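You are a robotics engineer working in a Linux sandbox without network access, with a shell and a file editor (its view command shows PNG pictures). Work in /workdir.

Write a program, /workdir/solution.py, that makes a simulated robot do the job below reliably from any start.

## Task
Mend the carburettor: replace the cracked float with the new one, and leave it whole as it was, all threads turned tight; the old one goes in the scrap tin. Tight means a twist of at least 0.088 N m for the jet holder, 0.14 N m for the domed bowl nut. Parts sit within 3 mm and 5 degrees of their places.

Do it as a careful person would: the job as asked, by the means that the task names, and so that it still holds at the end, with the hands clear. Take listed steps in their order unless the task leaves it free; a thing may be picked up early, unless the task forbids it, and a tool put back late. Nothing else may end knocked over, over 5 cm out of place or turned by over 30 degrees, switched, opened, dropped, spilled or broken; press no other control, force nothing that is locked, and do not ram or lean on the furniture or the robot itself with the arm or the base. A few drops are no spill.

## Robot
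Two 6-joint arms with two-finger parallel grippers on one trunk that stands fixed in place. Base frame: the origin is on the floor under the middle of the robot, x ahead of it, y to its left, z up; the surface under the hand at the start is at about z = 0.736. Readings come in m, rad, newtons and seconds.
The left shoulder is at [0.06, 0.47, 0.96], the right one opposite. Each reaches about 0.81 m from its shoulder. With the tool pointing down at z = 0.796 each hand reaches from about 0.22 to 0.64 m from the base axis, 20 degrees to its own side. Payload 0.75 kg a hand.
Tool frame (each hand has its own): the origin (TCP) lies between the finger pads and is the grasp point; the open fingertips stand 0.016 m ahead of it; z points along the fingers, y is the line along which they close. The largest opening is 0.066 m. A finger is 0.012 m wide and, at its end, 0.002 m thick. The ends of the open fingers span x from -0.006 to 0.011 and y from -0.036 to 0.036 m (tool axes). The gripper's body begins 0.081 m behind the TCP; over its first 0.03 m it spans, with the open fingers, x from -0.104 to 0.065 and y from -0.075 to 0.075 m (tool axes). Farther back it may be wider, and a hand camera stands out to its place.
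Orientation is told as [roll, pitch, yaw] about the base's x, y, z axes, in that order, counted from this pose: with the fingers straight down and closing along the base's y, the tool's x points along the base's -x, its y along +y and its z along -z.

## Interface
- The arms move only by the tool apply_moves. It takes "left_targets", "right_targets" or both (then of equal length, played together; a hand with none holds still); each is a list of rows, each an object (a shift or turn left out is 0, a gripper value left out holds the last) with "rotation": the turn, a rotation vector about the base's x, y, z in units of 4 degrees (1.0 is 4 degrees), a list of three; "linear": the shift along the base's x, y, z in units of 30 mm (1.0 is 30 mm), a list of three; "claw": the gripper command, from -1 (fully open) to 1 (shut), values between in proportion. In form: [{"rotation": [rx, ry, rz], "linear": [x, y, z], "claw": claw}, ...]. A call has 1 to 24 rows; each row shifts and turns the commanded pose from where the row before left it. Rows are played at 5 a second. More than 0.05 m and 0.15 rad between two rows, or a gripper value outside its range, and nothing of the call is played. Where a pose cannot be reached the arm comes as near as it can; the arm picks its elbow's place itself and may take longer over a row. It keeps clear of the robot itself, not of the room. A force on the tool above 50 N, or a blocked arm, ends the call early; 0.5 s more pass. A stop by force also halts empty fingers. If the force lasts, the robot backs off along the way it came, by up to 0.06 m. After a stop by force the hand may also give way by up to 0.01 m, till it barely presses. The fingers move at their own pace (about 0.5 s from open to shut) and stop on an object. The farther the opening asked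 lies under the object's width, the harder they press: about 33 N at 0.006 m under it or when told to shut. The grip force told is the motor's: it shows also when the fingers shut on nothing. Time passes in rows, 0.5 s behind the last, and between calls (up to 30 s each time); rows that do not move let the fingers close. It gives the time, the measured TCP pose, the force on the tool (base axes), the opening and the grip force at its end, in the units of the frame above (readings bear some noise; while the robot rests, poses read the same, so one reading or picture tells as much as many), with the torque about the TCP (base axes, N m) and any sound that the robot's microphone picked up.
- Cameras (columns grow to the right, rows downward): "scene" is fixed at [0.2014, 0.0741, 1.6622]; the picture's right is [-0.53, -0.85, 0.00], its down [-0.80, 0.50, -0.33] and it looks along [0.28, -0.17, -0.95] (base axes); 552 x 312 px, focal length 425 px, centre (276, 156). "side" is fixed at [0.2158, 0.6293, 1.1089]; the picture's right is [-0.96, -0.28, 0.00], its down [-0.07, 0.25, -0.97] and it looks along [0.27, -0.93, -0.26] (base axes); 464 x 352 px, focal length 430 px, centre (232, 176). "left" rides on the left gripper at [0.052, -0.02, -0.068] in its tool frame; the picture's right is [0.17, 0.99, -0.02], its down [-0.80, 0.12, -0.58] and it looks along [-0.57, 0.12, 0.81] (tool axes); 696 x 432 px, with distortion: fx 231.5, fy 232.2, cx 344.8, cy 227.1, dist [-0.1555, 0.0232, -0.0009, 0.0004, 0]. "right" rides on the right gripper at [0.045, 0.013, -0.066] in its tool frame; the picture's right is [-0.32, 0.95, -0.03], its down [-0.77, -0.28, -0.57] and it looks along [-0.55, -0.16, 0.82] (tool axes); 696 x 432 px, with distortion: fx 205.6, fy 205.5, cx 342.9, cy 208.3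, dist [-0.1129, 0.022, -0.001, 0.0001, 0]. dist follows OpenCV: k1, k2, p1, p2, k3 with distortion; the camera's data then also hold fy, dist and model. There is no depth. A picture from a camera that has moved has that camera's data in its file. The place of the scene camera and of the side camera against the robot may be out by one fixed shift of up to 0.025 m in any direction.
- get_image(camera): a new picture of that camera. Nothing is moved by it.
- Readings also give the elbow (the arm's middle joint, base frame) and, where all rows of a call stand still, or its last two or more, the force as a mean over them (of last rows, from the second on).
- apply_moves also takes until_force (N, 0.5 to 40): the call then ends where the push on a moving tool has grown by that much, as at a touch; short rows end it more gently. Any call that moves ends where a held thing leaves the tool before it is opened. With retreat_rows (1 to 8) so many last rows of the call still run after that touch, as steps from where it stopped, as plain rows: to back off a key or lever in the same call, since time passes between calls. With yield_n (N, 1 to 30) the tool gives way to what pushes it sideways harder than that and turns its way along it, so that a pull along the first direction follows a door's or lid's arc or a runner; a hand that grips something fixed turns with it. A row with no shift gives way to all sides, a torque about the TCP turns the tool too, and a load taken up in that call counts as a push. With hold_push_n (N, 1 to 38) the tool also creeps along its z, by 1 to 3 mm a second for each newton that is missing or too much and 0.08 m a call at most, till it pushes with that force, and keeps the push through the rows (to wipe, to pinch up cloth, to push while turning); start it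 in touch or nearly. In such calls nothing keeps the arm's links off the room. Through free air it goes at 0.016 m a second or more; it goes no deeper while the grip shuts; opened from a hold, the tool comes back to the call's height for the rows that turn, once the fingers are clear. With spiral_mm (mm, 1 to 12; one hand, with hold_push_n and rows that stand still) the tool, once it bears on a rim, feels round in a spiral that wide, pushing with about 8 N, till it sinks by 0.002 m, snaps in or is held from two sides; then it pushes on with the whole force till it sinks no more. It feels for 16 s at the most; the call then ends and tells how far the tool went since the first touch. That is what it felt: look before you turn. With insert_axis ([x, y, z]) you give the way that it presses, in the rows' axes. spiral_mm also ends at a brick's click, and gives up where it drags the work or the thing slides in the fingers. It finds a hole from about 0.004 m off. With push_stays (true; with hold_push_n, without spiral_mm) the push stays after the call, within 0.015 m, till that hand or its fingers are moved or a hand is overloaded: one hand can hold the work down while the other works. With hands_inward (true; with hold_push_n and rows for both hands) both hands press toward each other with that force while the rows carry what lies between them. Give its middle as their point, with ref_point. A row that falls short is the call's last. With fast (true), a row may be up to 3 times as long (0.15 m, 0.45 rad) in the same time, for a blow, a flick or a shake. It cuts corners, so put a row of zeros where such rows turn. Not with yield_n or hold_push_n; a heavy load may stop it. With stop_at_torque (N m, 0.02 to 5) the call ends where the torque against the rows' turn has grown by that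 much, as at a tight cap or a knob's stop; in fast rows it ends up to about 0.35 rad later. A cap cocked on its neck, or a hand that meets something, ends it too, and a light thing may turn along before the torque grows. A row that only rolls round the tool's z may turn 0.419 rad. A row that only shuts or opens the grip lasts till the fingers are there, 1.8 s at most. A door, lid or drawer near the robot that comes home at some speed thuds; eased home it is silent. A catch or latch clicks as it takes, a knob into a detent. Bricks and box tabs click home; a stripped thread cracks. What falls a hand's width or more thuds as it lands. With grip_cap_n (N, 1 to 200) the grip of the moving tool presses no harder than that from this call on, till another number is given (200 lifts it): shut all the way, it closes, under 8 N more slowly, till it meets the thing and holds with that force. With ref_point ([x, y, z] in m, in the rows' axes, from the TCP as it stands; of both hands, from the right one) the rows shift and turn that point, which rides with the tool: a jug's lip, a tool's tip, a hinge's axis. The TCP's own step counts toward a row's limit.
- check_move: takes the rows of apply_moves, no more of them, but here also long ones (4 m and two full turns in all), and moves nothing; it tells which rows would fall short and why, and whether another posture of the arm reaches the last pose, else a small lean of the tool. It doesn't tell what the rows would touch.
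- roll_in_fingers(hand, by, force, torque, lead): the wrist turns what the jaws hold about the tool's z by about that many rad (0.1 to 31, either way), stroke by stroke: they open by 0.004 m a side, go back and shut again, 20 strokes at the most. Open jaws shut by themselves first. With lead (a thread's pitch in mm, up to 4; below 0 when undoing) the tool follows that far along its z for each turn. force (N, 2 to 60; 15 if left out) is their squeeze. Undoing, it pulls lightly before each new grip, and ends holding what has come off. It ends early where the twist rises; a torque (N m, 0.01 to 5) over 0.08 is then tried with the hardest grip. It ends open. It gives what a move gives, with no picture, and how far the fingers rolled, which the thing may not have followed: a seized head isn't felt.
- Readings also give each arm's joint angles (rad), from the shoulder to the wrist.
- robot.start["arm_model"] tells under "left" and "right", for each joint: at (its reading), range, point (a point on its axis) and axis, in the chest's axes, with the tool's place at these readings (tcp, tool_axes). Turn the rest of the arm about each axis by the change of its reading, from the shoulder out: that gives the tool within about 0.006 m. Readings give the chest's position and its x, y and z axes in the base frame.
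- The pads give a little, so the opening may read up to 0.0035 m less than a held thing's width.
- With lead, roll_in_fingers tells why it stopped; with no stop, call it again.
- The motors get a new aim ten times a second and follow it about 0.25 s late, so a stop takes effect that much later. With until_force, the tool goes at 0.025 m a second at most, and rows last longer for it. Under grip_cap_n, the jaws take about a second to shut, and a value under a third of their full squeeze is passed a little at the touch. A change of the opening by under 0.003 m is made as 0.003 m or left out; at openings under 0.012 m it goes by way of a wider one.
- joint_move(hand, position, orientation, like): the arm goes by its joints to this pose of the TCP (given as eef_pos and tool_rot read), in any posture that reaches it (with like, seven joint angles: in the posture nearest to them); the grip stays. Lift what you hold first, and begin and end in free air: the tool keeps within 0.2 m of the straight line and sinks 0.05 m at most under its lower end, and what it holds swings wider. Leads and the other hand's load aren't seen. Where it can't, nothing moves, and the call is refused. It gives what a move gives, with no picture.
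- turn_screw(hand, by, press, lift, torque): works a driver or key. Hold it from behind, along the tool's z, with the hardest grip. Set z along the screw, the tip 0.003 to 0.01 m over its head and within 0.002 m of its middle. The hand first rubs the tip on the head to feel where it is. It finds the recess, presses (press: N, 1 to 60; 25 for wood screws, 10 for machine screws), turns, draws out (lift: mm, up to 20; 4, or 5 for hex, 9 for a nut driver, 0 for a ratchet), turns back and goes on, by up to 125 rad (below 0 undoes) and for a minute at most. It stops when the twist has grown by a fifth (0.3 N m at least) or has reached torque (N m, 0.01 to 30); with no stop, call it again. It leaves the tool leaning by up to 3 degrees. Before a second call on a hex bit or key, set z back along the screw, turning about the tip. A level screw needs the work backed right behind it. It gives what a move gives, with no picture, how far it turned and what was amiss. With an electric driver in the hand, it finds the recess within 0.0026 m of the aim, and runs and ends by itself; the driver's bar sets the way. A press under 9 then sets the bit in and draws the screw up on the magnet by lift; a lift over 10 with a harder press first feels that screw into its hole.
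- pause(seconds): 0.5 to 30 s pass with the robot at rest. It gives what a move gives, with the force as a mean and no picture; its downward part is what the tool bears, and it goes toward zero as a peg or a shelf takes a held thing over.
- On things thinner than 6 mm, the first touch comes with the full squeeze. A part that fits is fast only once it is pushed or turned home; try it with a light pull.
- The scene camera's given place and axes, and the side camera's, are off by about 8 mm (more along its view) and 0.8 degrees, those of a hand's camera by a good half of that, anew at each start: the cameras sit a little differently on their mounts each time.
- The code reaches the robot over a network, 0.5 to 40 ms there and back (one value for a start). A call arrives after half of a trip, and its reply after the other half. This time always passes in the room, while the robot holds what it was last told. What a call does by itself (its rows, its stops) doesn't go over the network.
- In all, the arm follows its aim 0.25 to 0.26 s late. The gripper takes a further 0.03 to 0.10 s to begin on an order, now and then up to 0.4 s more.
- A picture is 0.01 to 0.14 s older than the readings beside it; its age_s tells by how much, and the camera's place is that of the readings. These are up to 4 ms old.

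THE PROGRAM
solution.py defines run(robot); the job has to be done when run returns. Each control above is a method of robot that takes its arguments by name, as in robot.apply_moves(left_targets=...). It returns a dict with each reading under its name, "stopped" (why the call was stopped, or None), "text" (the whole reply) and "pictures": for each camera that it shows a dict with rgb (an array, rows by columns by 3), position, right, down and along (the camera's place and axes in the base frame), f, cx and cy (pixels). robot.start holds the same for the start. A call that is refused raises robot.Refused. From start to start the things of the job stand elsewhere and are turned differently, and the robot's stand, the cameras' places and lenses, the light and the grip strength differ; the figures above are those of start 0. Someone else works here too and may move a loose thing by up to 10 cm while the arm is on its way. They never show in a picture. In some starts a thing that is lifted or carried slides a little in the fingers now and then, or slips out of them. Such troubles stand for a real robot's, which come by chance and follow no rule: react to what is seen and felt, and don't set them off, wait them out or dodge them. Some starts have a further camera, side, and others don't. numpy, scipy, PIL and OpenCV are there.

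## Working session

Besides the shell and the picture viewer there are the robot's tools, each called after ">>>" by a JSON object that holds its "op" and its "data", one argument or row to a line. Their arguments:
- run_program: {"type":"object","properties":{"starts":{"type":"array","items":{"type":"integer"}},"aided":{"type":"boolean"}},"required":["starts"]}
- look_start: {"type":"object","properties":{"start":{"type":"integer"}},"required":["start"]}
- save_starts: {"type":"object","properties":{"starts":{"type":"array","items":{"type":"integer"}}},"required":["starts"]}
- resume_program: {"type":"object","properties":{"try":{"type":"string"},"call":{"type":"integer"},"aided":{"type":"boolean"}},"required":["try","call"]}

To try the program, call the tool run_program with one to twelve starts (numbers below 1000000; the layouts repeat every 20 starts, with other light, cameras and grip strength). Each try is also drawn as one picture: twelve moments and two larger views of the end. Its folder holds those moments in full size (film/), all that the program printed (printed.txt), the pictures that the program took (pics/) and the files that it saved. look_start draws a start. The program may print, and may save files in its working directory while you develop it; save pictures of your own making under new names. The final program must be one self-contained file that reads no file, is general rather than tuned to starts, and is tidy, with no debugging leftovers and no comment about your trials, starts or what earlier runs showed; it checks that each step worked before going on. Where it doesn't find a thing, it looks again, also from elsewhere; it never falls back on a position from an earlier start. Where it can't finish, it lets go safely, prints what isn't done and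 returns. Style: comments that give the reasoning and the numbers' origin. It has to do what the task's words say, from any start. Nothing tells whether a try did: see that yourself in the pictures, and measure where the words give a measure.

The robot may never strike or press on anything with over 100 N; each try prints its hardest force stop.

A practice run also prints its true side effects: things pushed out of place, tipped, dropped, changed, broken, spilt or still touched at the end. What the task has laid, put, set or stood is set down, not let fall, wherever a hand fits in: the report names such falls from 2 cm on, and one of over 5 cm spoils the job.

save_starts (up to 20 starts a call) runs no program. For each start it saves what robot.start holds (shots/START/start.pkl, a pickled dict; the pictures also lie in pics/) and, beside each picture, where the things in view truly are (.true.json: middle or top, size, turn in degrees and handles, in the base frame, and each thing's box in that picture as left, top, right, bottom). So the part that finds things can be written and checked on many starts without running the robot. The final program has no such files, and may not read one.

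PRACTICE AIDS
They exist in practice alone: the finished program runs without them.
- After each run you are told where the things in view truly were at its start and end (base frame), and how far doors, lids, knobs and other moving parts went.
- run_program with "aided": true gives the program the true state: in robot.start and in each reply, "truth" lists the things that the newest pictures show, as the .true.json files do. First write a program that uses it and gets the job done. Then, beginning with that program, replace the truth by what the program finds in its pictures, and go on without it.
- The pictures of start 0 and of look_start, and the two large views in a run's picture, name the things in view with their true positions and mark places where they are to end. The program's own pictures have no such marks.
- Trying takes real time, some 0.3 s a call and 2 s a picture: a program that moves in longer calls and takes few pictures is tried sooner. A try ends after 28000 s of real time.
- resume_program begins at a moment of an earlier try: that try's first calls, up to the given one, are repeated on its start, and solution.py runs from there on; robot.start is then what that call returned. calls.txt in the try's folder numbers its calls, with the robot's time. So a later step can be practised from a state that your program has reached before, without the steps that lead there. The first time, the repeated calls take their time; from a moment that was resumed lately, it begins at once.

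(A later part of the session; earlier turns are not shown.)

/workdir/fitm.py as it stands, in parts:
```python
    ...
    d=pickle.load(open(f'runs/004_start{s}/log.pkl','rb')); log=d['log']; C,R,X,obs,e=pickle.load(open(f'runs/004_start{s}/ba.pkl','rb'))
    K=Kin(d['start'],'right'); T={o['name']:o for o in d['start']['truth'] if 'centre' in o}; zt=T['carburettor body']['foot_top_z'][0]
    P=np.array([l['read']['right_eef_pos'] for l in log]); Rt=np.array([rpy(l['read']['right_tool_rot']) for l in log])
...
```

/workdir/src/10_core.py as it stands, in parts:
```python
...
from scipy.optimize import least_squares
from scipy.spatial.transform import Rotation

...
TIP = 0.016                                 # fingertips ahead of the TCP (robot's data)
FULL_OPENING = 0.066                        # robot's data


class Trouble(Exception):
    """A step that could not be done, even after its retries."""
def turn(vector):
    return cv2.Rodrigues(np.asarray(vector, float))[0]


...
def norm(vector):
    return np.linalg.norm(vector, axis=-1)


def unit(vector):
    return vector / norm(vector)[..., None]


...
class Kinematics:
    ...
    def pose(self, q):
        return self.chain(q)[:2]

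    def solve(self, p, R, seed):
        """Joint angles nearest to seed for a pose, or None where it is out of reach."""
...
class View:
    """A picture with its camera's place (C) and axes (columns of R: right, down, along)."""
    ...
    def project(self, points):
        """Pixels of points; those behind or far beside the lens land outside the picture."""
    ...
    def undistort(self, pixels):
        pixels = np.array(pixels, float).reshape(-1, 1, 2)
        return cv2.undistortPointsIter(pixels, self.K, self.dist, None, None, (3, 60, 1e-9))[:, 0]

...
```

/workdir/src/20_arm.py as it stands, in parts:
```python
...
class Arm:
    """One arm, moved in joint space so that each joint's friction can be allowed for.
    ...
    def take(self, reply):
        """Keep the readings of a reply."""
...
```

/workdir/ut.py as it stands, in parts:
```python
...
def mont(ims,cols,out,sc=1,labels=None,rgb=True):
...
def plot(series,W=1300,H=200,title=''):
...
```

>>> {"op": "run_program", "data": {
  "starts": [17,37,14],
  "aided": true
}}

```text
start 17: the program crashed; ended at 21 s after 18 calls; force stops 0; side effects: none; picture: runs/008_start17/film.png
truly, at the start (base frame, m): carburettor body middle [0.312, 0.14, 0.817], turned -70.0 degrees; float middle [0.33, -0.017, 0.764], turned 51.0 degrees; float bowl middle [0.312, 0.14, 0.852], turned -70.0 degrees; red fibre washer middle [0.312, 0.14, 0.876], turned -70.0 degrees; domed bowl nut middle [0.312, 0.14, 0.885], turned -70.0 degrees; scrap tin top [0.342, 0.279, 0.753], turned -73.0 degrees; carburettor parts board middle [0.393, -0.105, 0.756], turned -78.0 degrees; scrap tin middle [0.342, 0.279, 0.762], turned -73.0 degrees; carburettor leaflet middle [0.672, 0.206, 0.881],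 turned -77.0 degrees
truly, at the end (base frame, m): carburettor body middle [0.312, 0.14, 0.817], turned -70.0 degrees; float middle [0.33, -0.017, 0.764], turned 51.0 degrees; float bowl middle [0.312, 0.14, 0.852], turned -70.0 degrees; red fibre washer middle [0.312, 0.14, 0.876], turned -70.0 degrees; domed bowl nut middle [0.312, 0.14, 0.885], turned -70.0 degrees; scrap tin top [0.342, 0.279, 0.753], turned -73.0 degrees; scrap tin middle [0.342, 0.279, 0.762], turned -73.0 degrees; carburettor parts board middle [0.393, -0.105, 0.756], turned -78.0 degrees; carburettor leaflet middle [0.672, 0.206, 0.881], turned -77.0 degrees
Traceback (most recent call last):
  File "solution.py", line 242, in run
    if pol==0: a.play([a.kin.solve(pa+e*[.5,.5,.4],turn(.5*er)@Ra,a.aim)])
               ~~~~~~^^^^^^^^^^^^^^^^^^^^^^^^^^^^^^^^^^^^^^^^^^^^^^^^^^^^^
  File "solution.py", line 162, in play
    p_next, R_next = self.kin.pose(aim)
                     ~~~~~~~~~~~~~^^^^^
  File "solution.py", line 65, in pose
    return self.chain(q)[:2]
           ~~~~~~~~~~^^^
  File "solution.py", line 56, in chain
    for axis, point, angle in zip(self.axes, self.points, q - self.rest):
                                                          ~~^~~~~~~~~~~
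TypeError: unsupported operand type(s) for -: 'NoneType' and 'float'

start 37: the program crashed; ended at 20 s after 17 calls; force stops 0; side effects: none; picture: runs/008_start37/film.png
truly, at the start (base frame, m): carburettor body middle [0.312, 0.14, 0.817], turned -70.0 degrees; float middle [0.33, -0.017, 0.764], turned 51.0 degrees; float bowl middle [0.312, 0.14, 0.852], turned -70.0 degrees; red fibre washer middle [0.312, 0.14, 0.876], turned -70.0 degrees; domed bowl nut middle [0.312, 0.14, 0.885], turned -70.0 degrees; scrap tin top [0.342, 0.279, 0.753], turned -73.0 degrees; carburettor parts board middle [0.393, -0.105, 0.756], turned -78.0 degrees; scrap tin middle [0.342, 0.279, 0.762], turned -73.0 degrees
truly, at the end (base frame, m): carburettor body middle [0.312, 0.14, 0.817], turned -70.0 degrees; float middle [0.33, -0.017, 0.764], turned 51.0 degrees; float bowl middle [0.312, 0.14, 0.852], turned -70.0 degrees; red fibre washer middle [0.312, 0.14, 0.876], turned -70.0 degrees; domed bowl nut middle [0.312, 0.14, 0.885], turned -70.0 degrees; scrap tin top [0.342, 0.279, 0.753], turned -73.0 degrees; scrap tin middle [0.342, 0.279, 0.762], turned -73.0 degrees; carburettor parts board middle [0.393, -0.105, 0.756], turned -78.0 degrees
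Traceback (most recent call last):
  File "solution.py", line 242, in run
    if pol==0: a.play([a.kin.solve(pa+e*[.5,.5,.4],turn(.5*er)@Ra,a.aim)])
               ~~~~~~^^^^^^^^^^^^^^^^^^^^^^^^^^^^^^^^^^^^^^^^^^^^^^^^^^^^^
  File "solution.py", line 162, in play
    p_next, R_next = self.kin.pose(aim)
                     ~~~~~~~~~~~~~^^^^^
  File "solution.py", line 65, in pose
    return self.chain(q)[:2]
           ~~~~~~~~~~^^^
  File "solution.py", line 56, in chain
    for axis, point, angle in zip(self.axes, self.points, q - self.rest):
                                                          ~~^~~~~~~~~~~
TypeError: unsupported operand type(s) for -: 'NoneType' and 'float'

start 14: the program ran to its end; ended at 1100 s after 840 calls; force stops 0; side effects: none; picture: runs/008_start14/film.png
truly, at the start (base frame, m): carburettor body middle [0.373, 0.069, 0.812], turned -77.0 degrees; float middle [0.354, -0.153, 0.757], turned -43.0 degrees; float bowl middle [0.373, 0.069, 0.849], turned -77.0 degrees; red fibre washer middle [0.373, 0.069, 0.875], turned -77.0 degrees; domed bowl nut middle [0.373, 0.069, 0.884], turned -77.0 degrees; scrap tin top [0.473, 0.204, 0.744], turned -84.0 degrees; carburettor parts board middle [0.39, -0.186, 0.748], turned -109.0 degrees; scrap tin middle [0.473, 0.204, 0.753], turned -84.0 degrees
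truly, at the end (base frame, m): carburettor body middle [0.373, 0.069, 0.812], turned -77.0 degrees; float middle [0.354, -0.153, 0.757], turned -43.0 degrees; float bowl middle [0.373, 0.069, 0.849], turned -77.0 degrees; red fibre washer middle [0.373, 0.069, 0.875], turned -77.0 degrees; domed bowl nut middle [0.373, 0.069, 0.884], turned -77.0 degrees; scrap tin top [0.473, 0.204, 0.744], turned -84.0 degrees; scrap tin middle [0.473, 0.204, 0.753], turned -84.0 degrees; carburettor parts board middle [0.39, -0.186, 0.748], turned -109.0 degrees
```

```bash
cd /workdir; python3 -c "
import pickle,glob,numpy as np
from ut import *
np.set_printoptions(suppress=True,precision=2)
D=[pickle.load(open(f,'rb')) for f in glob.glob('runs/008*/log.pkl')]
for k in D[0]:
    e=np.array([d[k][5:,:6] for d in D])*1e3
    print(k,np.sqrt((e**2).mean((0,1)))[:5],'ok %.2f'%((np.hypot(e[...,0],e[...,1])<.5)&(abs(e[...,2])<1)).mean())
P=[]
for r in (.576,.46):
  for j in range(3): P.append(plot([np.concatenate([np.r_[d[k][:,j],0,0,0] for k in d if k[0]==r])*1e3 for d in D],H=150,title='xyz'[j]))
mont(P,1,'pics/a.png')
"
```

```text
(0.576, 0.89, 0) [0.69 0.4  4.51 0.24 6.57] ok 0.00
(0.576, 0.89, 1) [0.21 0.32 1.   2.   3.75] ok 0.29
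(0.576, 0.89, 2) [0.33 0.2  0.3  2.   3.12] ok 1.00
(0.576, 0.89, 3) [0.6  0.41 1.85 0.48 4.93] ok 0.00
(0.576, 0.89, 4) [0.56 0.71 2.   2.   5.08] ok 0.18
(0.576, 0.89, 5) [0.61 0.46 1.52 5.   3.21] ok 0.00
(0.576, 0.89, 6) [0.38 0.61 1.07 1.99 3.88] ok 0.18
(0.53, 0.9, 0) [0.68 0.61 0.44 2.52 3.77] ok 0.06
(0.53, 0.9, 1) [0.49 0.4  1.08 3.13 2.62] ok 0.41
(0.53, 0.9, 2) [0.45 0.42 0.44 2.17 2.84] ok 0.76
(0.53, 0.9, 3) [0.43 0.43 0.61 1.99 4.26] ok 0.53
(0.53, 0.9, 4) [0.4  0.15 0.69 1.28 2.22] ok 0.71
(0.53, 0.9, 5) [0.41 0.36 1.3  3.2  5.51] ok 0.24
(0.53, 0.9, 6) [0.58 0.51 0.57 0.01 4.44] ok 0.00
(0.46, 0.87, 0) [0.69 0.56 1.91 2.43 4.08] ok 0.00
(0.46, 0.87, 1) [0.89 0.24 1.21 0.   3.46] ok 0.00
(0.46, 0.87, 2) [0.34 0.19 0.58 0.   2.01] ok 0.88
(0.46, 0.87, 3) [0.61 0.35 0.3  3.81 6.29] ok 0.00
(0.46, 0.87, 4) [0.78 0.23 0.62 1.92 4.97] ok 0.47
(0.46, 0.87, 5) [1.11 0.52 0.7  2.98 6.  ] ok 0.00
(0.46, 0.87, 6) [0.29 0.54 0.33 4.   3.  ] ok 0.76
(0.38, 0.8, 0) [0.8  0.52 0.56 2.   2.24] ok 0.18
(0.38, 0.8, 1) [0.33 0.08 0.45 4.   2.  ] ok 1.00
(0.38, 0.8, 2) [0.69 0.55 0.45 0.   3.3 ] ok 0.24
(0.38, 0.8, 3) [0.77 0.3  0.78 0.   4.58] ok 0.29
(0.38, 0.8, 4) [0.82 0.15 0.6  3.2  2.98] ok 0.41
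(0.38, 0.8, 5) [0.62 0.16 0.61 1.   0.97] ok 0.29
(0.38, 0.8, 6) [0.38 0.2  0.4  1.01 7.  ] ok 1.00
(0.56, 0.8, 0) [1.59 0.37 4.46 2.27 7.  ] ok 0.00
(0.56, 0.8, 1) [0.52 0.66 0.22 1.31 4.03] ok 0.00
(0.56, 0.8, 2) [0.89 0.46 1.31 2.   2.62] ok 0.18
(0.56, 0.8, 3) [0.62 0.32 0.67 2.   5.69] ok 0.53
(0.56, 0.8, 4) [0.45 0.28 0.7  2.99 4.38] ok 0.59
(0.56, 0.8, 5) [0.81 0.11 1.1  2.   4.25] ok 0.53
(0.56, 0.8, 6) [0.71 0.12 1.19 2.   3.8 ] ok 0.71
```

View /workdir/pics/a.png

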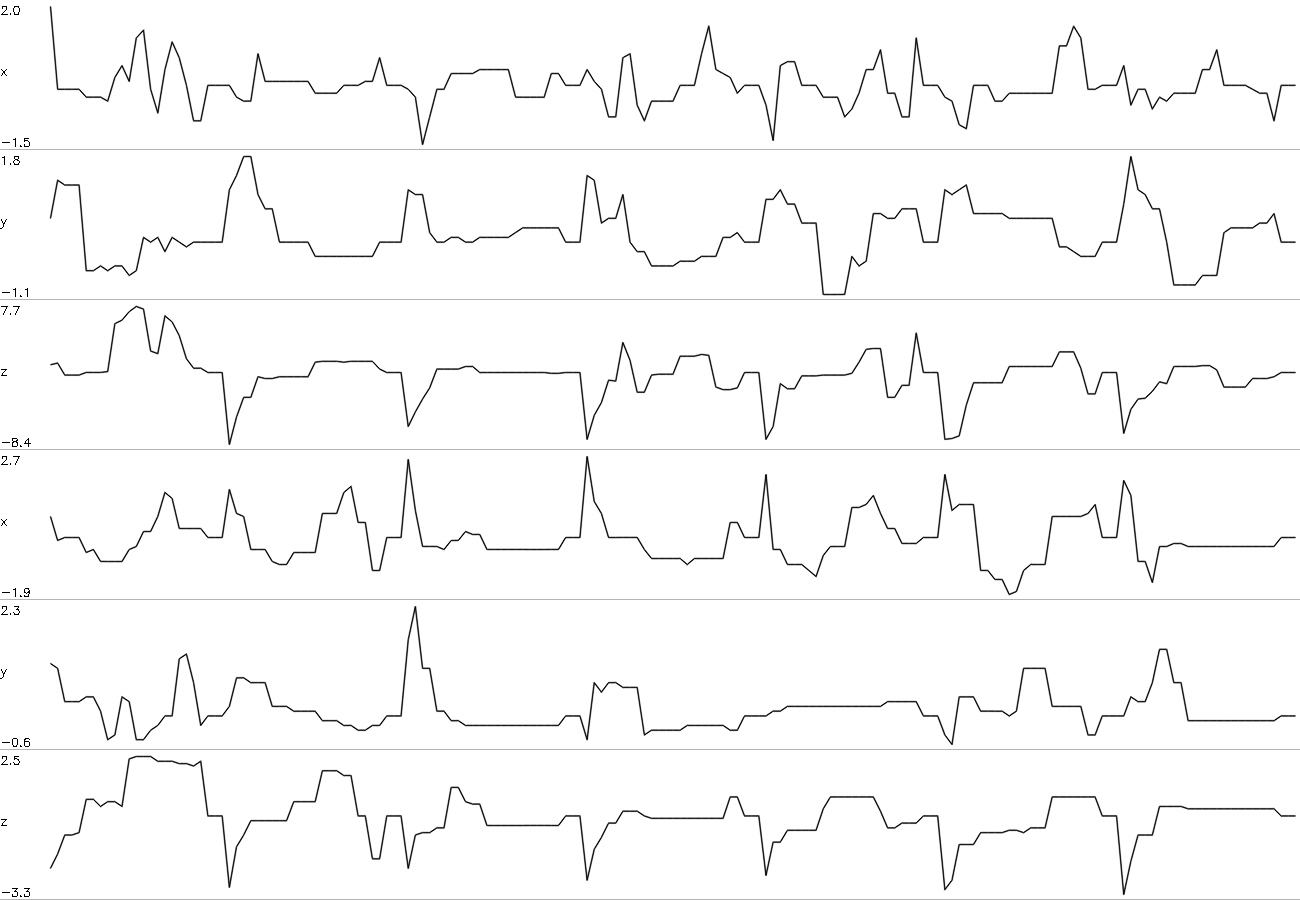

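```bash
cd /workdir; cat > src/30_calib.py <<'E'

# ---------------------------------------------------------------- self-calibration

def feature_tracks(views):
    """Rows (view, point, x, y) of SIFT points that three or more views agree on."""
    greys = np.array([cv2.cvtColor(view.rgb, cv2.COLOR_RGB2GRAY) for view in views])
    # The fingers ride with the camera: they are what stays dark in nearly all views.
    fingers = ndimage.binary_dilation(np.percentile(greys, 70, axis=0) < 55, iterations=6)
    sift = cv2.SIFT_create(1500, contrastThreshold=0.006, edgeThreshold=12, enable_precise_upscale=True)
    places, looks = [], []
    for view, grey in zip(views, greys):
        keys, descriptors = sift.detectAndCompute(grey, (~fingers).astype(np.uint8))
        places.append(view.undistort([key.pt for key in keys]))
        looks.append(np.sqrt(descriptors / descriptors.sum(1, keepdims=True)))
    first = np.cumsum([0] + [len(flat) for flat in places])
    links = []
    for i, j in itertools.combinations(range(len(views)), 2):
        gap = 1 - looks[i] @ looks[j].T
        nearest = np.partition(gap, 1, axis=1)
        a = np.flatnonzero(nearest[:, 0] < 0.62 * nearest[:, 1])      # Lowe's ratio, squared
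        b = gap[a].argmin(1)
        if len(a) >= 20:
            _, fits = cv2.findEssentialMat(places[i][a], places[j][b], np.eye(3), cv2.RANSAC, 0.99, 0.004)
            if fits is not None and fits.sum() >= 16:
                links += zip(first[i] + a[fits[:, 0] > 0], first[j] + b[fits[:, 0] > 0])
    if len(links) < 200:
        raise Trouble("the hand camera shows too little detail to calibrate the arm")
    graph = coo_matrix((np.ones(len(links)), tuple(np.array(links).T)), shape=(first[-1],) * 2)
    track = connected_components(graph, directed=False)[1]
    seen_in = np.repeat(np.arange(len(views)), np.diff(first))
    counts = np.zeros((track.max() + 1, len(views)))
    np.add.at(counts, (track, seen_in), 1)
    keep = ((counts.sum(1) >= 3) & (counts.max(1) == 1))[track]
    return seen_in[keep], np.unique(track[keep], return_inverse=True)[1], np.vstack(places)[keep]


def meet(origins, rays, groups):
    """For each group of rays, the point nearest to all of them."""
    across = np.eye(3) - rays[:, :, None] * rays[:, None, :]
    A, b = np.zeros((groups.max() + 1, 3, 3)) + 1e-9 * np.eye(3), np.zeros((groups.max() + 1, 3, 1))
    np.add.at(A, groups, across)
    np.add.at(b, groups, across @ origins[:, :, None])
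    return np.linalg.solve(A, b)[:, :, 0]


def calibrate(arm, views):
    """Bundle adjustment for the joints' zero offsets, the camera's mount and the table's height.

    The unknowns x are 6 offsets, the mount's shift and turn, the table's height and, for each view,
    a small shift and turn that stand for the readings' noise. Their spreads follow the robot's data.
    Returns the table's height.
    """
    n = len(views)
    spread = np.r_[0.003, 0.02, 0.02, [0.06] * 3, [0.006] * 3, [0.006] * 3, 10, ([2e-4] * 3 + [8e-4] * 3) * n]
    x = np.zeros(len(spread))

    def mount(x):
        return arm.mount[0] + x[6:9], turn(x[9:12]) @ arm.mount[1]

    def cameras(x):
        place, axes = mount(x)
        poses = [arm.kin.pose(view.motors + x[:6]) for view in views]
        noise = x[13:].reshape(n, 6)
        return (np.array([p + R @ place + e[:3] for (p, R), e in zip(poses, noise)]),
                np.array([turn(e[3:]) @ R @ axes for (p, R), e in zip(poses, noise)]))

    cam, point, flat = feature_tracks(views)
    C, R = cameras(x)
    rays = unit(np.einsum("nij,nj->ni", R[cam], np.c_[flat, np.ones(len(flat))]))
    sight = meet(C[cam], rays, point)[point] - C[cam]
    # Keep points on and above the bench whose rays meet within the 6 degrees that the readings may be off.
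    odd = (np.sum(unit(sight) * rays, 1) < np.cos(0.1)) | (np.abs(norm(sight) - 0.5) > 0.38)
    keep = np.bincount(point, odd)[point] == 0
    cam, point, flat = cam[keep], np.unique(point[keep], return_inverse=True)[1], flat[keep]
    X = meet(C[cam], rays[keep], point)
    to_pixels = views[0].K[0, 0] / (1 + 0.25 * np.sum(flat ** 2, 1))
    for sweep in range(26):
        C, R = cameras(x)
        M = np.c_[np.zeros((6 * n, 13)), np.eye(6 * n)]         # how the cameras move with x
        for k in range(12):
            C2, R2 = cameras(x + 1e-5 * (np.arange(len(x)) == k))
            M[:, k] = np.c_[C2 - C, Rotation.from_matrix(R2 @ R.transpose(0, 2, 1)).as_rotvec()].ravel() / 1e-5
        sight = X[point] - C[cam]
        local = np.einsum("nji,nj->ni", R[cam], sight)
        miss = (local[:, :2] / local[:, 2:] - flat) * to_pixels[:, None]
        # SIFT points are good to about 0.3 px; the tolerance for outliers narrows sweep by sweep.
        weight = 1 / 0.3 / np.hypot(1, norm(miss) / max(0.4, 8 * 0.7 ** sweep))
        lens = np.concatenate([np.tile(np.eye(2), (len(cam), 1, 1)), -local[:, :2, None] / local[:, 2:, None]], 2)
        JX = lens @ R[cam].transpose(0, 2, 1) * (weight * to_pixels / local[:, 2])[:, None, None]
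        JC = np.concatenate([-JX, np.cross(JX, sight[:, None])], 2)
        r = (miss * weight[:, None])[:, :, None]
        U, gC = np.zeros((n, 6, 6)), np.zeros((n, 6, 1))
        V, gX = np.zeros((len(X), 3, 3)) + 100 * np.eye(3), np.zeros((len(X), 3, 1))
        for total, index, A, B in ((U, cam, JC, JC), (gC, cam, JC, r), (V, point, JX, JX), (gX, point, JX, r)):
            np.add.at(total, index, A.transpose(0, 2, 1) @ B)
        W = np.zeros((len(X), n, 6, 3))
        W[point, cam] = JC.transpose(0, 2, 1) @ JX
        W = M.T @ W.reshape(len(X), 6 * n, 3)
        H = M.T @ block_diag(*U) @ M + np.diag(spread ** -2.0)
        g = M.T @ gC.ravel() + x / spread ** 2
        if sweep == 12:                                         # the level that most points share
            low = X[np.abs(X[:, 2] - TABLE_ABOUT) < 0.05, 2]
            x[12] = low[np.exp(-((low - low[:, None]) / 0.003) ** 2).sum(1).argmax()]
        if sweep >= 12:                                         # its points lie level: that fixes the vertical
            above = X[:, 2] - x[12]
            pull = (np.abs(above) < 0.004) / 0.001 ** 2 / (1 + (above / 0.001) ** 2)
            V[:, 2, 2] += pull
            W[:, 12, 2] -= pull
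            H[12, 12] += pull.sum()
            gX[:, 2, 0] += pull * above
            g[12] -= pull @ above
        WV = W @ np.linalg.inv(V)                               # Schur complement over the points
        step = -np.linalg.solve(H - np.tensordot(WV, W, ([0, 2], [0, 2])), g - (WV @ gX).sum(0)[:, 0])
        X = X - np.linalg.solve(V, gX + (step @ W)[:, :, None])[:, :, 0]
        x = x + step
    DEV.calibrated(arm, x, X, miss, cam)  #dev
    if np.median(norm(miss)) > 0.8:
        raise Trouble("the calibration of the %s arm does not fit its pictures" % arm.side)
    for view, place, axes in zip(views, *cameras(x)):
        view.C, view.R = place, axes
    arm.offsets, arm.mount = x[:6], mount(x)
    arm.take(arm.reply)
    return x[12]

E
python3 - <<'E'
s=open('/workdir/src/10_core.py').read()
s=s.replace("from scipy.spatial","from scipy.sparse import coo_matrix\nfrom scipy.sparse.csgraph import connected_components\nfrom scipy.spatial")
s=s.replace("FULL_OPENING = 0.066                        # robot's data\n","FULL_OPENING = 0.066                        # robot's data\nTABLE_ABOUT = 0.736                         # robot's data; only a first guess, the cameras measure it\n")
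open('/workdir/src/10_core.py','w').write(s)
E
cat > off.py <<'E'
import glob,pickle,sys,time,types
src=''.join(open(f).read() for f in sorted(glob.glob('/workdir/src/*.py')))
class _D:
    def __getattr__(s,k): return lambda *a,**k:None
DEV=_D()
exec(compile(src,'SRC','exec'))
from ut import *
np.set_printoptions(suppress=True,linewidth=200,precision=2)
def mkview(d):
    v=View.__new__(View); v.__dict__.update(d); return v
def truth(t): return {o['name']:o for o in t if 'centre' in o}
E
cat > t_cal.py <<'E'
import off; from off import *
def cb(arm,x,X,miss,cam): print(arm.side[0],'pts',len(X),'tab',(abs(X[:,2]-x[12])<.002).sum(),'med %.2f'%np.median(norm(miss)),np.bincount(cam).min(),'dq',(x[:6]*1e3).round(),'m',(x[6:12]*1e3).round(1),'zt %.4f'%x[12],end=' ')
off.DEV.calibrated=cb
for f in sorted(glob.glob('runs/006*/log.pkl')):
    d=pickle.load(open(f,'rb')); print(f,truth(d['start']['truth'])['carburettor body']['foot_top_z']); out={}
    for side in ('right','left'):
        a=Arm(types.SimpleNamespace(start=d['start']),side); V=[mkview(v) for v in d['views'][side]]
        t=time.time(); zt=calibrate(a,V[:12]); print('%.0fs'%(time.time()-t))
        for v in V[12:]:
            p,R=a.kin.pose(v.motors+a.offsets); v.C,v.R=p+R@a.mount[0],R@a.mount[1]
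        out[side]=dict(views=[v.__dict__ for v in V],offsets=a.offsets,mount=a.mount,zt=zt)
    pickle.dump(out,open(f.replace('log','cal'),'wb'))
E
python3 t_cal.py | tr -s ' '
```

```text
runs/006_start13/log.pkl [0.734, 0.879]
r pts 400 tab 89 med 0.17 29 dq [ 0. -1. -1. -33. -15. -18.] m [ 2.6 -2. 2.2 -8.4 -4.3 -0. ] zt 0.7349 4s
l pts 202 tab 28 med 0.18 11 dq [ 0. 10. -11. 59. 33. -19.] m [ -0.7 5.2 3.8 2.4 -13.3 -0.1] zt 0.7305 6s
runs/006_start17/log.pkl [0.749, 0.885]
r pts 253 tab 36 med 0.19 19 dq [-0. -0. -6. -8. 20. -4.] m [-7.5 -3.1 5.9 -0.6 2.2 0. ] zt 0.7576 6s
l pts 355 tab 87 med 0.19 46 dq [ -0. 1. 2. -23. 29. -23.] m [ 6.2 -0.5 -6.7 -13.1 -1.7 0.2] zt 0.7483 5s
runs/006_start2/log.pkl [0.746, 0.889]
r pts 272 tab 18 med 0.18 7 dq [ -0. -5. -3. -18. 5. 7.] m [-1.7 -3.1 -4.1 4.8 -9.2 0.2] zt 0.7480 4s
l pts 349 tab 98 med 0.17 32 dq [ 0. 1. -1. 77. 31. -56.] m [ 1.5 1.4 8.6 -3.5 -0. 0.5] zt 0.7449 4s
runs/006_start21/log.pkl [0.732, 0.879]
r pts 218 tab 12 med 0.15 3 dq [ 0. 3. 1. -22. 17. 33.] m [-6.8 1.1 -1. -0.7 2.6 0.2] zt 0.7501 4s
l pts 255 tab 11 med 0.16 5 dq [ 0. -3. -2. -78. 3. -26.] m [-4.3 1.9 7.4 -6.2 0.2 0.2] zt 0.7355 5s
runs/006_start28/log.pkl [0.747, 0.89]
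r pts 252 tab 24 med 0.15 21 dq [ -0. 6. -9. -55. 24. 58.] m [ 0.6 -2.6 -1.1 1.9 -1.2 0.7] zt 0.7466 5s
l pts 246 tab 9 med 0.18 10 dq [ 0. -2. -10. -30. -21. -46.] m [4. 4.9 2.2 0.2 8.6 0.2] zt 0.7685 5s
runs/006_start35/log.pkl [0.743, 0.883]
r pts 268 tab 21 med 0.16 16 dq [ -0. 4. 2. -40. 1. -13.] m [-4.7 0.6 -0. -0. 2.3 -0.2] zt 0.7431 5s
l pts 259 tab 87 med 0.19 30 dq [ -0. -1. -8. -15. 40. -59.] m [ 0.7 1.6 -4.1 4.5 0.6 0.5] zt 0.7450 5s
runs/006_start38/log.pkl [0.731, 0.868]
r pts 415 tab 49 med 0.17 34 dq [-0. -4. -2. 38. 18. 19.] m [ 2.2 -2.2 -6.8 -3.1 2.7 0.3] zt 0.7349 3s
l pts 227 tab 7 med 0.16 8 dq [ 0. -2. -1. -60. -15. 43.] m [ 1.5 3.1 -3.4 0.5 -0.4 -0.6] zt 0.7792 4s
runs/006_start50/log.pkl [0.741, 0.881]
r pts 356 tab 65 med 0.17 35 dq [ -0. -9. 5. 22. -28. 83.] m [-1.6 3.2 0.1 1.2 2.2 0.6] zt 0.7430 5s
l pts 199 tab 20 med 0.15 2 dq [ 0. -1. 3. 8. 3. 24.] m [-0.1 -0.6 0.7 -0.8 -4.4 -0.2] zt 0.7405 5s
```

```bash
cd /workdir; cat > t_o.py <<'E'
from off import *
ims=[]
for s,side,zt in ((21,'right',.732),(38,'left',.731),(2,'right',.746)):
    d=pickle.load(open(f'runs/006_start{s}/cal.pkl','rb'))[side]; m=1 if side=='right' else -1
    X,Y=np.meshgrid(np.arange(.8,.12,-.0015),np.arange(.25,-.65,-.0015)*m,indexing='ij'); P=np.dstack([X,Y,X*0+zt])
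    for k in (3,5):
        v=mkview(d['views'][k]); uv=v.project(P).astype(np.float32); o=cv2.remap(v.rgb,uv,None,cv2.INTER_LINEAR)
        g=np.log(o.mean(2).astype(np.float32)+5); b=cv2.GaussianBlur(g,(0,0),1)-cv2.GaussianBlur(g,(0,0),3)
        if k==3: ims.append(o)
        ims.append(128+b*6000)
mont(ims,3,'pics/a.png',0.85)
E
python3 t_o.py
```

```text
(no output)
```

View /workdir/pics/a.png

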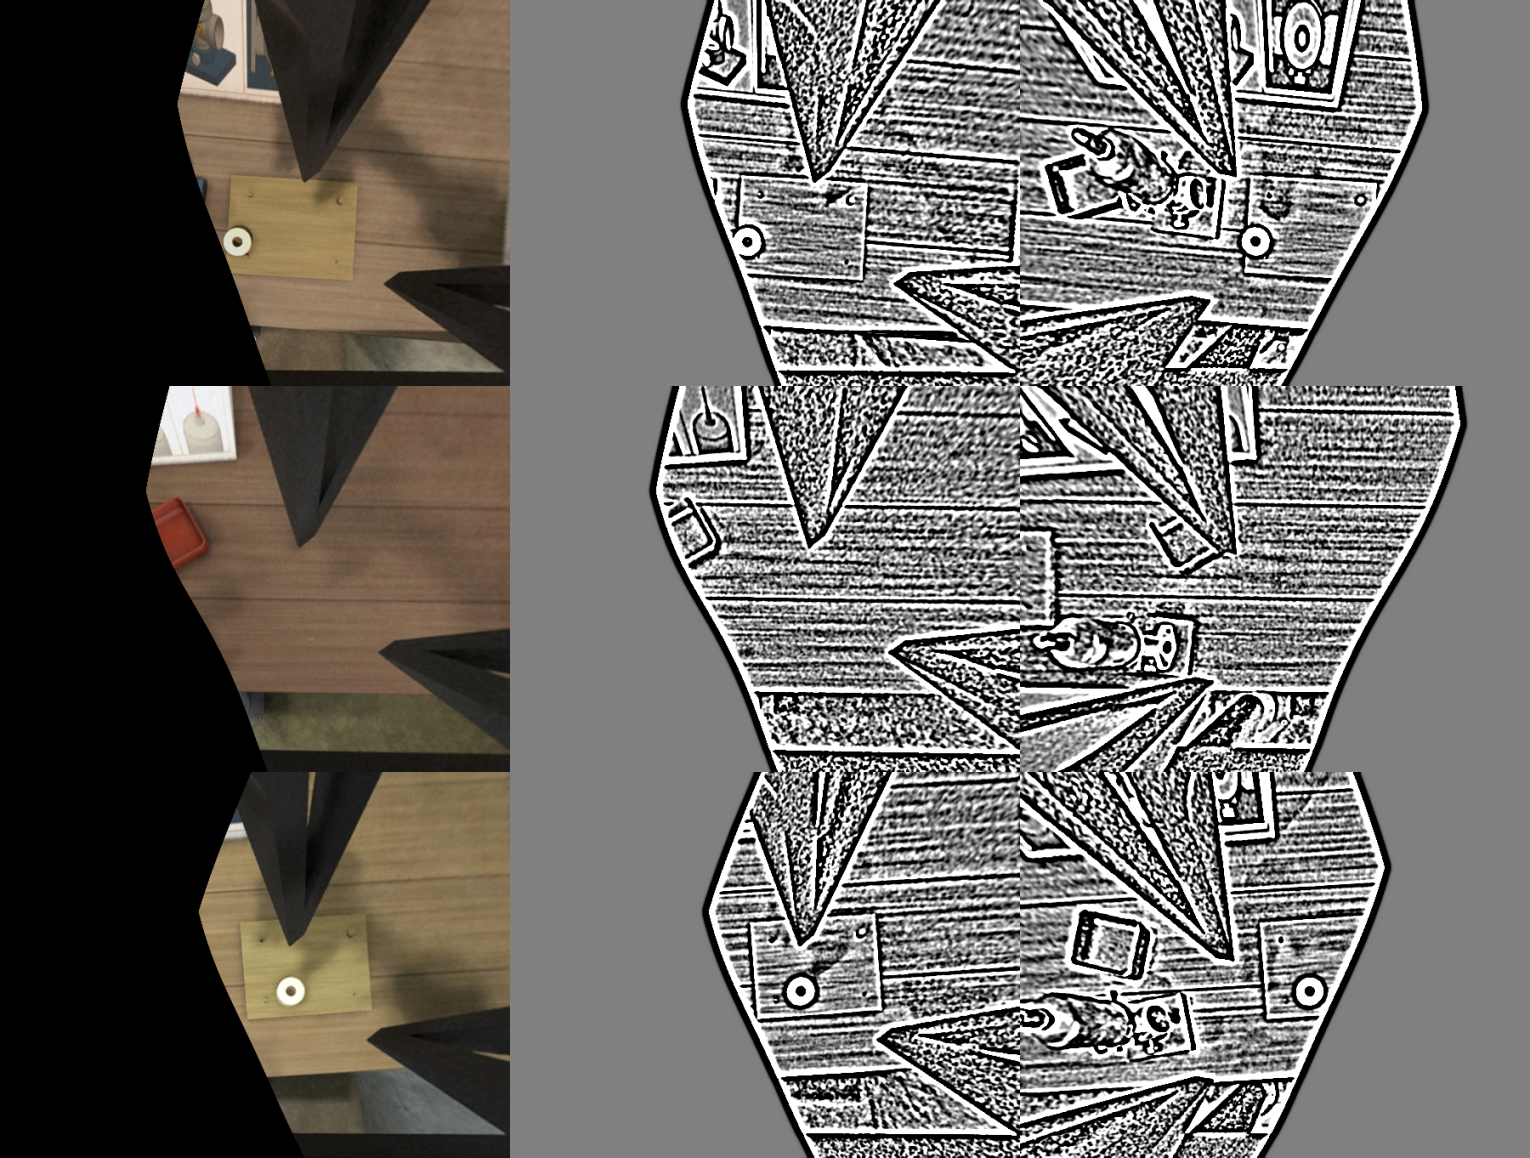

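```bash
cd /workdir; cat > src/30_calib.py <<'E'

# ---------------------------------------------------------------- self-calibration

def finger_mask(views):
    """The fingers ride with the camera: they are what stays dark in most of its views."""
    brightness = np.percentile([view.rgb.max(2) for view in views], 60, axis=0)
    dark = brightness < 0.5 * np.percentile(brightness, 75)
    return ndimage.binary_dilation(ndimage.binary_closing(dark, iterations=4) | dark, iterations=5)


def feature_tracks(views, fingers):
    """View number, point number and undistorted place of SIFT points that three or more views agree on."""
    sift = cv2.SIFT_create(1500, contrastThreshold=0.006, edgeThreshold=12, enable_precise_upscale=True)
    places, looks = [], []
    for view in views:
        grey = cv2.cvtColor(view.rgb, cv2.COLOR_RGB2GRAY)
        keys, descriptors = sift.detectAndCompute(grey, (~fingers).astype(np.uint8))
        places.append(view.undistort([key.pt for key in keys]))
        looks.append(np.sqrt(descriptors / descriptors.sum(1, keepdims=True)))
    first = np.cumsum([0] + [len(flat) for flat in places])
    links = []
    for i, j in itertools.combinations(range(len(views)), 2):
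        gap = 1 - looks[i] @ looks[j].T
        nearest = np.partition(gap, 1, axis=1)
        a = np.flatnonzero(nearest[:, 0] < 0.62 * nearest[:, 1])      # Lowe's ratio, squared
        b = gap[a].argmin(1)
        if len(a) >= 20:
            _, fits = cv2.findEssentialMat(places[i][a], places[j][b], np.eye(3), cv2.RANSAC, 0.99, 0.004)
            if fits is not None and fits.sum() >= 16:
                links += zip(first[i] + a[fits[:, 0] > 0], first[j] + b[fits[:, 0] > 0])
    if len(links) < 200:
        raise Trouble("the hand camera shows too little detail to calibrate the arm")
    graph = coo_matrix((np.ones(len(links)), tuple(np.array(links).T)), shape=(first[-1],) * 2)
    track = connected_components(graph, directed=False)[1]
    seen_in = np.repeat(np.arange(len(views)), np.diff(first))
    counts = np.zeros((track.max() + 1, len(views)))
    np.add.at(counts, (track, seen_in), 1)
    keep = ((counts.sum(1) >= 3) & (counts.max(1) == 1))[track]
    return seen_in[keep], np.unique(track[keep], return_inverse=True)[1], np.vstack(places)[keep]


def meet(origins, rays, groups):
    """For each group of rays, the point nearest to all of them."""
    across = np.eye(3) - rays[:, :, None] * rays[:, None, :]
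    A, b = np.zeros((groups.max() + 1, 3, 3)) + 1e-9 * np.eye(3), np.zeros((groups.max() + 1, 3, 1))
    np.add.at(A, groups, across)
    np.add.at(b, groups, across @ origins[:, :, None])
    return np.linalg.solve(A, b)[:, :, 0]


class Landmarks:
    """Feature points seen in several views, and what they say about the cameras' poses."""

    def __init__(self, views, fingers):
        self.views = views
        cam, point, flat = feature_tracks(views, fingers)
        C, R = np.array([v.C for v in views])[cam], np.array([v.R for v in views])[cam]
        rays = unit(np.einsum("nij,nj->ni", R, np.c_[flat, np.ones(len(flat))]))
        sight = meet(C, rays, point)[point] - C
        # Keep points 0.12 to 0.9 m away whose rays meet within the 6 degrees that the readings may be off.
        odd = (np.sum(unit(sight) * rays, 1) < np.cos(0.1)) | (norm(sight) < 0.12) | (norm(sight) > 0.9)
        keep = np.bincount(point, odd)[point] == 0
        self.cam, self.flat = cam[keep], flat[keep]
        self.point = np.unique(point[keep], return_inverse=True)[1]
        self.X = meet(C[keep], rays[keep], self.point)

    def equations(self, tolerance):
        """Normal equations in each camera's shift and turn, the points eliminated (Schur complement)."""
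        views, cam, point, n = self.views, self.cam, self.point, len(self.views)
        C, R = np.array([v.C for v in views])[cam], np.array([v.R for v in views])[cam]
        to_pixels = views[0].K[0, 0] / (1 + 0.25 * np.sum(self.flat ** 2, 1))     # the lens shrinks the rim
        for _ in range(3):                                  # the points follow the cameras first
            sight = self.X[point] - C
            local = np.einsum("nji,nj->ni", R, sight)
            seen = local[:, :2] / local[:, 2:]
            miss = (seen - self.flat) * to_pixels[:, None]
            weight = 1 / 0.3 / np.hypot(1, norm(miss) / tolerance)                # SIFT is good to 0.3 px
            lens = np.dstack([np.tile(np.eye(2), (len(cam), 1, 1)), -seen])
            JX = lens @ R.transpose(0, 2, 1) * (weight * to_pixels / local[:, 2])[:, None, None]
            JC = np.dstack([-JX, np.cross(JX, sight[:, None])])
            r = (miss * weight[:, None])[:, :, None]
            U, gC = np.zeros((n, 6, 6)), np.zeros((n, 6, 1))
            V, gX = np.zeros((len(self.X), 3, 3)) + 100 * np.eye(3), np.zeros((len(self.X), 3, 1))
            for total, index, A, B in ((U, cam, JC, JC), (gC, cam, JC, r), (V, point, JX, JX), (gX, point, JX, r)):
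                np.add.at(total, index, A.transpose(0, 2, 1) @ B)
            self.X = self.X - np.linalg.solve(V, gX)[:, :, 0]
        self.miss = np.median(norm(miss))
        W = np.zeros((len(self.X), n, 6, 3))
        W[point, cam] = JC.transpose(0, 2, 1) @ JX
        W = W.reshape(len(self.X), 6 * n, 3)
        WV = W @ np.linalg.inv(V)
        return block_diag(*U) - np.tensordot(WV, W, ([0, 2], [0, 2])), gC.ravel() - (WV @ gX).sum(0)[:, 0]


def level_grid(low, high, step, z):
    """Points of a level plane; rows run along x and columns along y."""
    x, y = np.meshgrid(np.arange(low[0], high[0], step), np.arange(low[1], high[1], step), indexing="ij")
    return np.dstack([x, y, np.full_like(x, z)])


def blur(image, sigma):
    return cv2.GaussianBlur(np.asarray(image, np.float32), (0, 0), sigma)


def grain(views, fingers, grid):
    """Each view's wood grain laid onto a level grid, the others' mean, and how well the two agree locally."""
    def near(image):
        return cv2.blur(image, (17, 17))

    layers = []
    for view in views:
        pixels = view.project(grid).astype(np.float32)
        shade = np.log(cv2.remap(cv2.cvtColor(view.rgb, cv2.COLOR_RGB2GRAY), pixels, None, cv2.INTER_LINEAR) + 5.0)
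        free = cv2.erode(cv2.remap((~fingers).astype(np.uint8), pixels, None, cv2.INTER_NEAREST), np.ones((9, 9)))
        fine = (blur(shade, 0.8) - blur(shade, 2.2)) * free          # leaves out the arm's soft shadows
        layers.append(fine / np.sqrt(near(fine * fine) + 1e-6))
    layers = np.array(layers)
    others = (layers.sum(0) - layers) / np.maximum((layers != 0).sum(0) - 1, 1).astype(np.float32)
    agreement = [near(a * b) / np.sqrt(near(a * a) * near(b * b) + 0.01) * (a != 0) for a, b in zip(layers, others)]
    return layers, others, np.array(agreement)


def grain_equations(views, fingers, grid):
    """Normal equations in each camera's shift and turn that bring the table's grain to match."""
    layers, others, agreement = grain(views, fingers, grid)
    weights = np.clip((agreement - 0.45) / 0.35, 0, 1) / 5          # about 5 cells share one sample of noise
    used = (weights > 0).sum(0) >= 2
    weights, residuals, J = weights[:, used], layers[:, used], []
    residuals = residuals - (weights * residuals).sum(0) / weights.sum(0)
    for view, other in zip(views, others):
        sight = grid[used] - view.C
        slope = np.dstack(np.gradient(other, grid[1, 0, 0] - grid[0, 0, 0]))[used]
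        push = np.c_[slope, -np.sum(slope * sight[:, :2], 1) / sight[:, 2]]
        J.append(-np.c_[push, np.cross(sight, push)])
    weighted = [j * w[:, None] for j, w in zip(J, weights)]
    shared = np.hstack(weighted) / np.sqrt(weights.sum(0))[:, None]
    H = block_diag(*[a.T @ j for a, j in zip(weighted, J)]) - shared.T @ shared
    return H, np.concatenate([r @ a for a, r in zip(weighted, residuals)])


def calibrate(arm, views):
    """Find the joints' zero offsets, the camera's mount and the table's height from one hand's views.

    The unknowns x are 6 offsets, the mount's shift and turn, the table's height and, for each view,
    a small shift and turn that stand for the readings' noise. Their spreads follow the robot's data.
    Feature points (mostly on the leaflet) tie the views together; the level table gives the vertical.
    """
    n, fingers = len(views), finger_mask(views)
    spread = np.r_[0.003, 0.02, 0.02, [0.06] * 3, [0.006] * 6, 10, ([2e-4] * 3 + [8e-4] * 3) * n]
    x = np.zeros(len(spread))
    places = np.array([view.C[:2] for view in views])
    corners = places.min(0) - [0.02, 0.15], places.max(0) + [0.28, 0.15]

    def mount(x):
        return arm.mount[0] + x[6:9], turn(x[9:12]) @ arm.mount[1]

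    def cameras(x):
        place, axes = mount(x)
        poses = [(*arm.kin.pose(view.motors + x[:6]), e) for view, e in zip(views, x[13:].reshape(n, 6))]
        return (np.array([p + R @ place + e[:3] for p, R, e in poses]),
                np.array([turn(e[3:]) @ R @ axes for p, R, e in poses]))

    def match(z):
        return np.maximum(grain(views, fingers, level_grid(*corners, 0.003, z))[2] - 0.4, 0).sum()

    landmarks = Landmarks(views, fingers)
    for sweep in range(26):
        C, R = cameras(x)
        for view, place, axes in zip(views, C, R):
            view.C, view.R = place, axes
        M = np.c_[np.zeros((6 * n, 13)), np.eye(6 * n)]         # how the cameras move with x
        for k in range(12):
            C2, R2 = cameras(x + 1e-5 * (np.arange(len(x)) == k))
            M[:, k] = np.c_[C2 - C, Rotation.from_matrix(R2 @ R.transpose(0, 2, 1)).as_rotvec()].ravel() / 1e-5
        H, g = landmarks.equations(max(0.4, 8 * 0.7 ** sweep))  # the tolerance for outliers narrows
        H, g = M.T @ H @ M + np.diag(spread ** -2.0), g @ M + x / spread ** 2
        if sweep == 12:
            x[12] = max(TABLE_ABOUT + np.arange(-0.036, 0.041, 0.004), key=match)
        if sweep >= 12:
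            M[2::6, 12] = -1                                    # a higher table is the same as lower cameras
            H_table, g_table = grain_equations(views, fingers, level_grid(*corners, 0.002, x[12]))
            H, g = H + M.T @ H_table @ M, g + g_table @ M
        x = x - np.linalg.solve(H, g)
        DEV.sweep(sweep, x, H)  #dev
    DEV.calibrated(arm, x, landmarks, H)  #dev
    if landmarks.miss > 0.8:
        raise Trouble("the calibration of the %s arm does not fit its pictures" % arm.side)
    arm.offsets, arm.mount, arm.table, arm.fingers = x[:6], mount(x), x[12], fingers
    arm.take(arm.reply)

E
cat > t_cal.py <<'E'
import off; from off import *
def cb(arm,x,L,H): print(arm.side[0],len(L.X),'med %.2f'%L.miss,'dq',(x[:6]*1e3).round(),'m',(x[6:12]*1e3).round(1),'zt %.4f'%x[12],'sd',(np.diag(np.linalg.inv(H))[[3,4,6,7,8,12]]**.5*1e3).round(1),end=' ')
off.DEV.calibrated=cb
for f in sorted(glob.glob('runs/006*/log.pkl')):
    d=pickle.load(open(f,'rb')); print(f,truth(d['start']['truth'])['carburettor body']['foot_top_z']); out={}
    for side in ('right','left'):
        a=Arm(types.SimpleNamespace(start=d['start']),side); V=[mkview(v) for v in d['views'][side]]
        t=time.time(); calibrate(a,V[:12]); print('%.0fs'%(time.time()-t))
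        for v in V[12:]:
            p,R=a.kin.pose(v.motors+a.offsets); v.C,v.R=p+R@a.mount[0],R@a.mount[1]
        out[side]=dict(views=[v.__dict__ for v in V],offsets=a.offsets,mount=a.mount,zt=a.table,fingers=a.fingers)
    pickle.dump(out,open(f.replace('log','cal'),'wb'))
E
python3 t_cal.py | tr -s ' '
cat > t_f.py <<'E'
from off import *
ims=[];lab=[]
for f in sorted(glob.glob('runs/006*/cal.pkl')):
    for side,d in pickle.load(open(f,'rb')).items():
        v=mkview(d['views'][0]); v.C,v.R=d['mount']; rgb=np.percentile([w['rgb'] for w in d['views'][:12]],60,axis=0).astype(np.uint8)
        Z,X=np.meshgrid(np.arange(-.02,.026,.0002),np.arange(-.014,.016,.0002),indexing='ij')
        for sg in (-1,1):
            o=cv2.remap(rgb,v.project(np.dstack([X,X*0+sg*v.width/2,Z])).astype(np.float32),None,cv2.INTER_CUBIC); o=(255*(o/255)**.6).astype(np.uint8)
            o[::4,70]=(0,255,0); o[100,::4]=o[180,::4]=(0,255,0); ims.append(o); lab.append(f[14:-8]+side[0])
mont(ims,8,'pics/a.png',1,lab)
E
python3 t_f.py
```

```text
runs/006_start13/log.pkl [0.734, 0.879]
r 410 med 0.19 dq [ 0. 2. -3. -28. -10. -19.] m [ 2.5 -2.1 0.1 -10.3 -3.9 -0. ] zt 0.7406 sd [0.5 1.7 0.2 0.3 0.4 0.9] 6s
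l 204 med 0.18 dq [ -2. 7. -8. 62. 35. -22.] m [ -0.2 5.1 3. 2.9 -14.9 -0.1] zt 0.7341 sd [0.5 1.8 0.1 0.3 0.4 0.8] 10s
runs/006_start17/log.pkl [0.749, 0.885]
r 258 med 0.20 dq [ 2. 3. -3. -8. 19. -3.] m [-7.6 -3.1 5.8 -1. 2.5 0. ] zt 0.7504 sd [0.5 1.7 0.1 0.3 0.4 0.8] 10s
l 348 med 0.19 dq [ 2. 4. -0. -24. 30. -23.] m [ 6. -0.4 -7. -13.1 -1.3 0.2] zt 0.7484 sd [0.5 1.7 0.1 0.3 0.4 0.8] 10s
runs/006_start2/log.pkl [0.746, 0.889]
r 282 med 0.18 dq [ -0. -6. 0. -15. 8. 6.] m [-1.9 -2.9 -5.4 4.3 -9.4 0.2] zt 0.7526 sd [0.5 1.8 0.1 0.3 0.4 0.9] 9s
l 370 med 0.17 dq [ 1. 3. -1. 77. 31. -57.] m [ 1.5 1.3 8.3 -4.1 -0.7 0.5] zt 0.7456 sd [0.4 1.7 0.1 0.3 0.4 0.8] 9s
runs/006_start21/log.pkl [0.732, 0.879]
r 222 med 0.16 dq [ 0. 6. -2. -24. 19. 33.] m [-5.9 1.2 -2. -0.8 0.2 0.2] zt 0.7333 sd [0.5 1.7 0.2 0.3 0.4 0.8] 9s
l 245 med 0.16 dq [ 1. -1. -3. -78. 4. -27.] m [-4.6 1.4 6.7 -6.6 0.9 0.3] zt 0.7366 sd [0.5 1.7 0.2 0.3 0.4 0.9] 10s
runs/006_start28/log.pkl [0.747, 0.89]
r 248 med 0.15 dq [ 5. 6. -4. -57. 22. 60.] m [ 1.3 -2.6 -1.6 2.4 -3.2 0.8] zt 0.7494 sd [0.5 1.7 0.2 0.3 0.4 0.9] 9s
l 238 med 0.20 dq [ -0. 13. -15. -30. -22. -47.] m [ 4.1 4.5 2.5 -0.3 8.6 0.2] zt 0.7470 sd [0.5 1.7 0.2 0.3 0.4 0.8] 10s
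runs/006_start35/log.pkl [0.743, 0.883]
r 260 med 0.16 dq [ 5. 3. 5. -42. -0. -11.] m [-4.4 0.7 -0.8 1.2 0.2 -0.2] zt 0.7440 sd [0.5 1.7 0.2 0.3 0.4 0.8] 11s
l 244 med 0.19 dq [ -2. -2. -9. -13. 44. -60.] m [ 0.8 1.4 -5.5 3.9 -0.5 0.5] zt 0.7483 sd [0.4 1.7 0.1 0.3 0.4 0.8] 10s
runs/006_start38/log.pkl [0.731, 0.868]
r 417 med 0.17 dq [ -0. -11. 2. 40. 21. 18.] m [ 2.3 -2.3 -8. -4. 1.8 0.3] zt 0.7390 sd [0.5 1.8 0.2 0.3 0.4 0.9] 8s
l 224 med 0.17 dq [ 0. -0. -1. -59. -14. 42.] m [ 1.4 2.7 -3.6 0.1 -0. -0.6] zt 0.7332 sd [0.5 1.7 0.2 0.3 0.4 0.8] 9s
runs/006_start50/log.pkl [0.741, 0.881]
r 366 med 0.17 dq [ 1. -10. 7. 22. -30. 83.] m [-1.5 3.6 -0.3 2. 1.7 0.6] zt 0.7446 sd [0.5 1.7 0.2 0.4 0.4 0.8] 10s
l 170 med 0.16 dq [-0. -5. 3. 9. 7. 23.] m [ 0.7 -0.8 0.1 -1.4 -6.6 -0.2] zt 0.7447 sd [0.5 1.8 0.2 0.3 0.4 0.9] 10s
```

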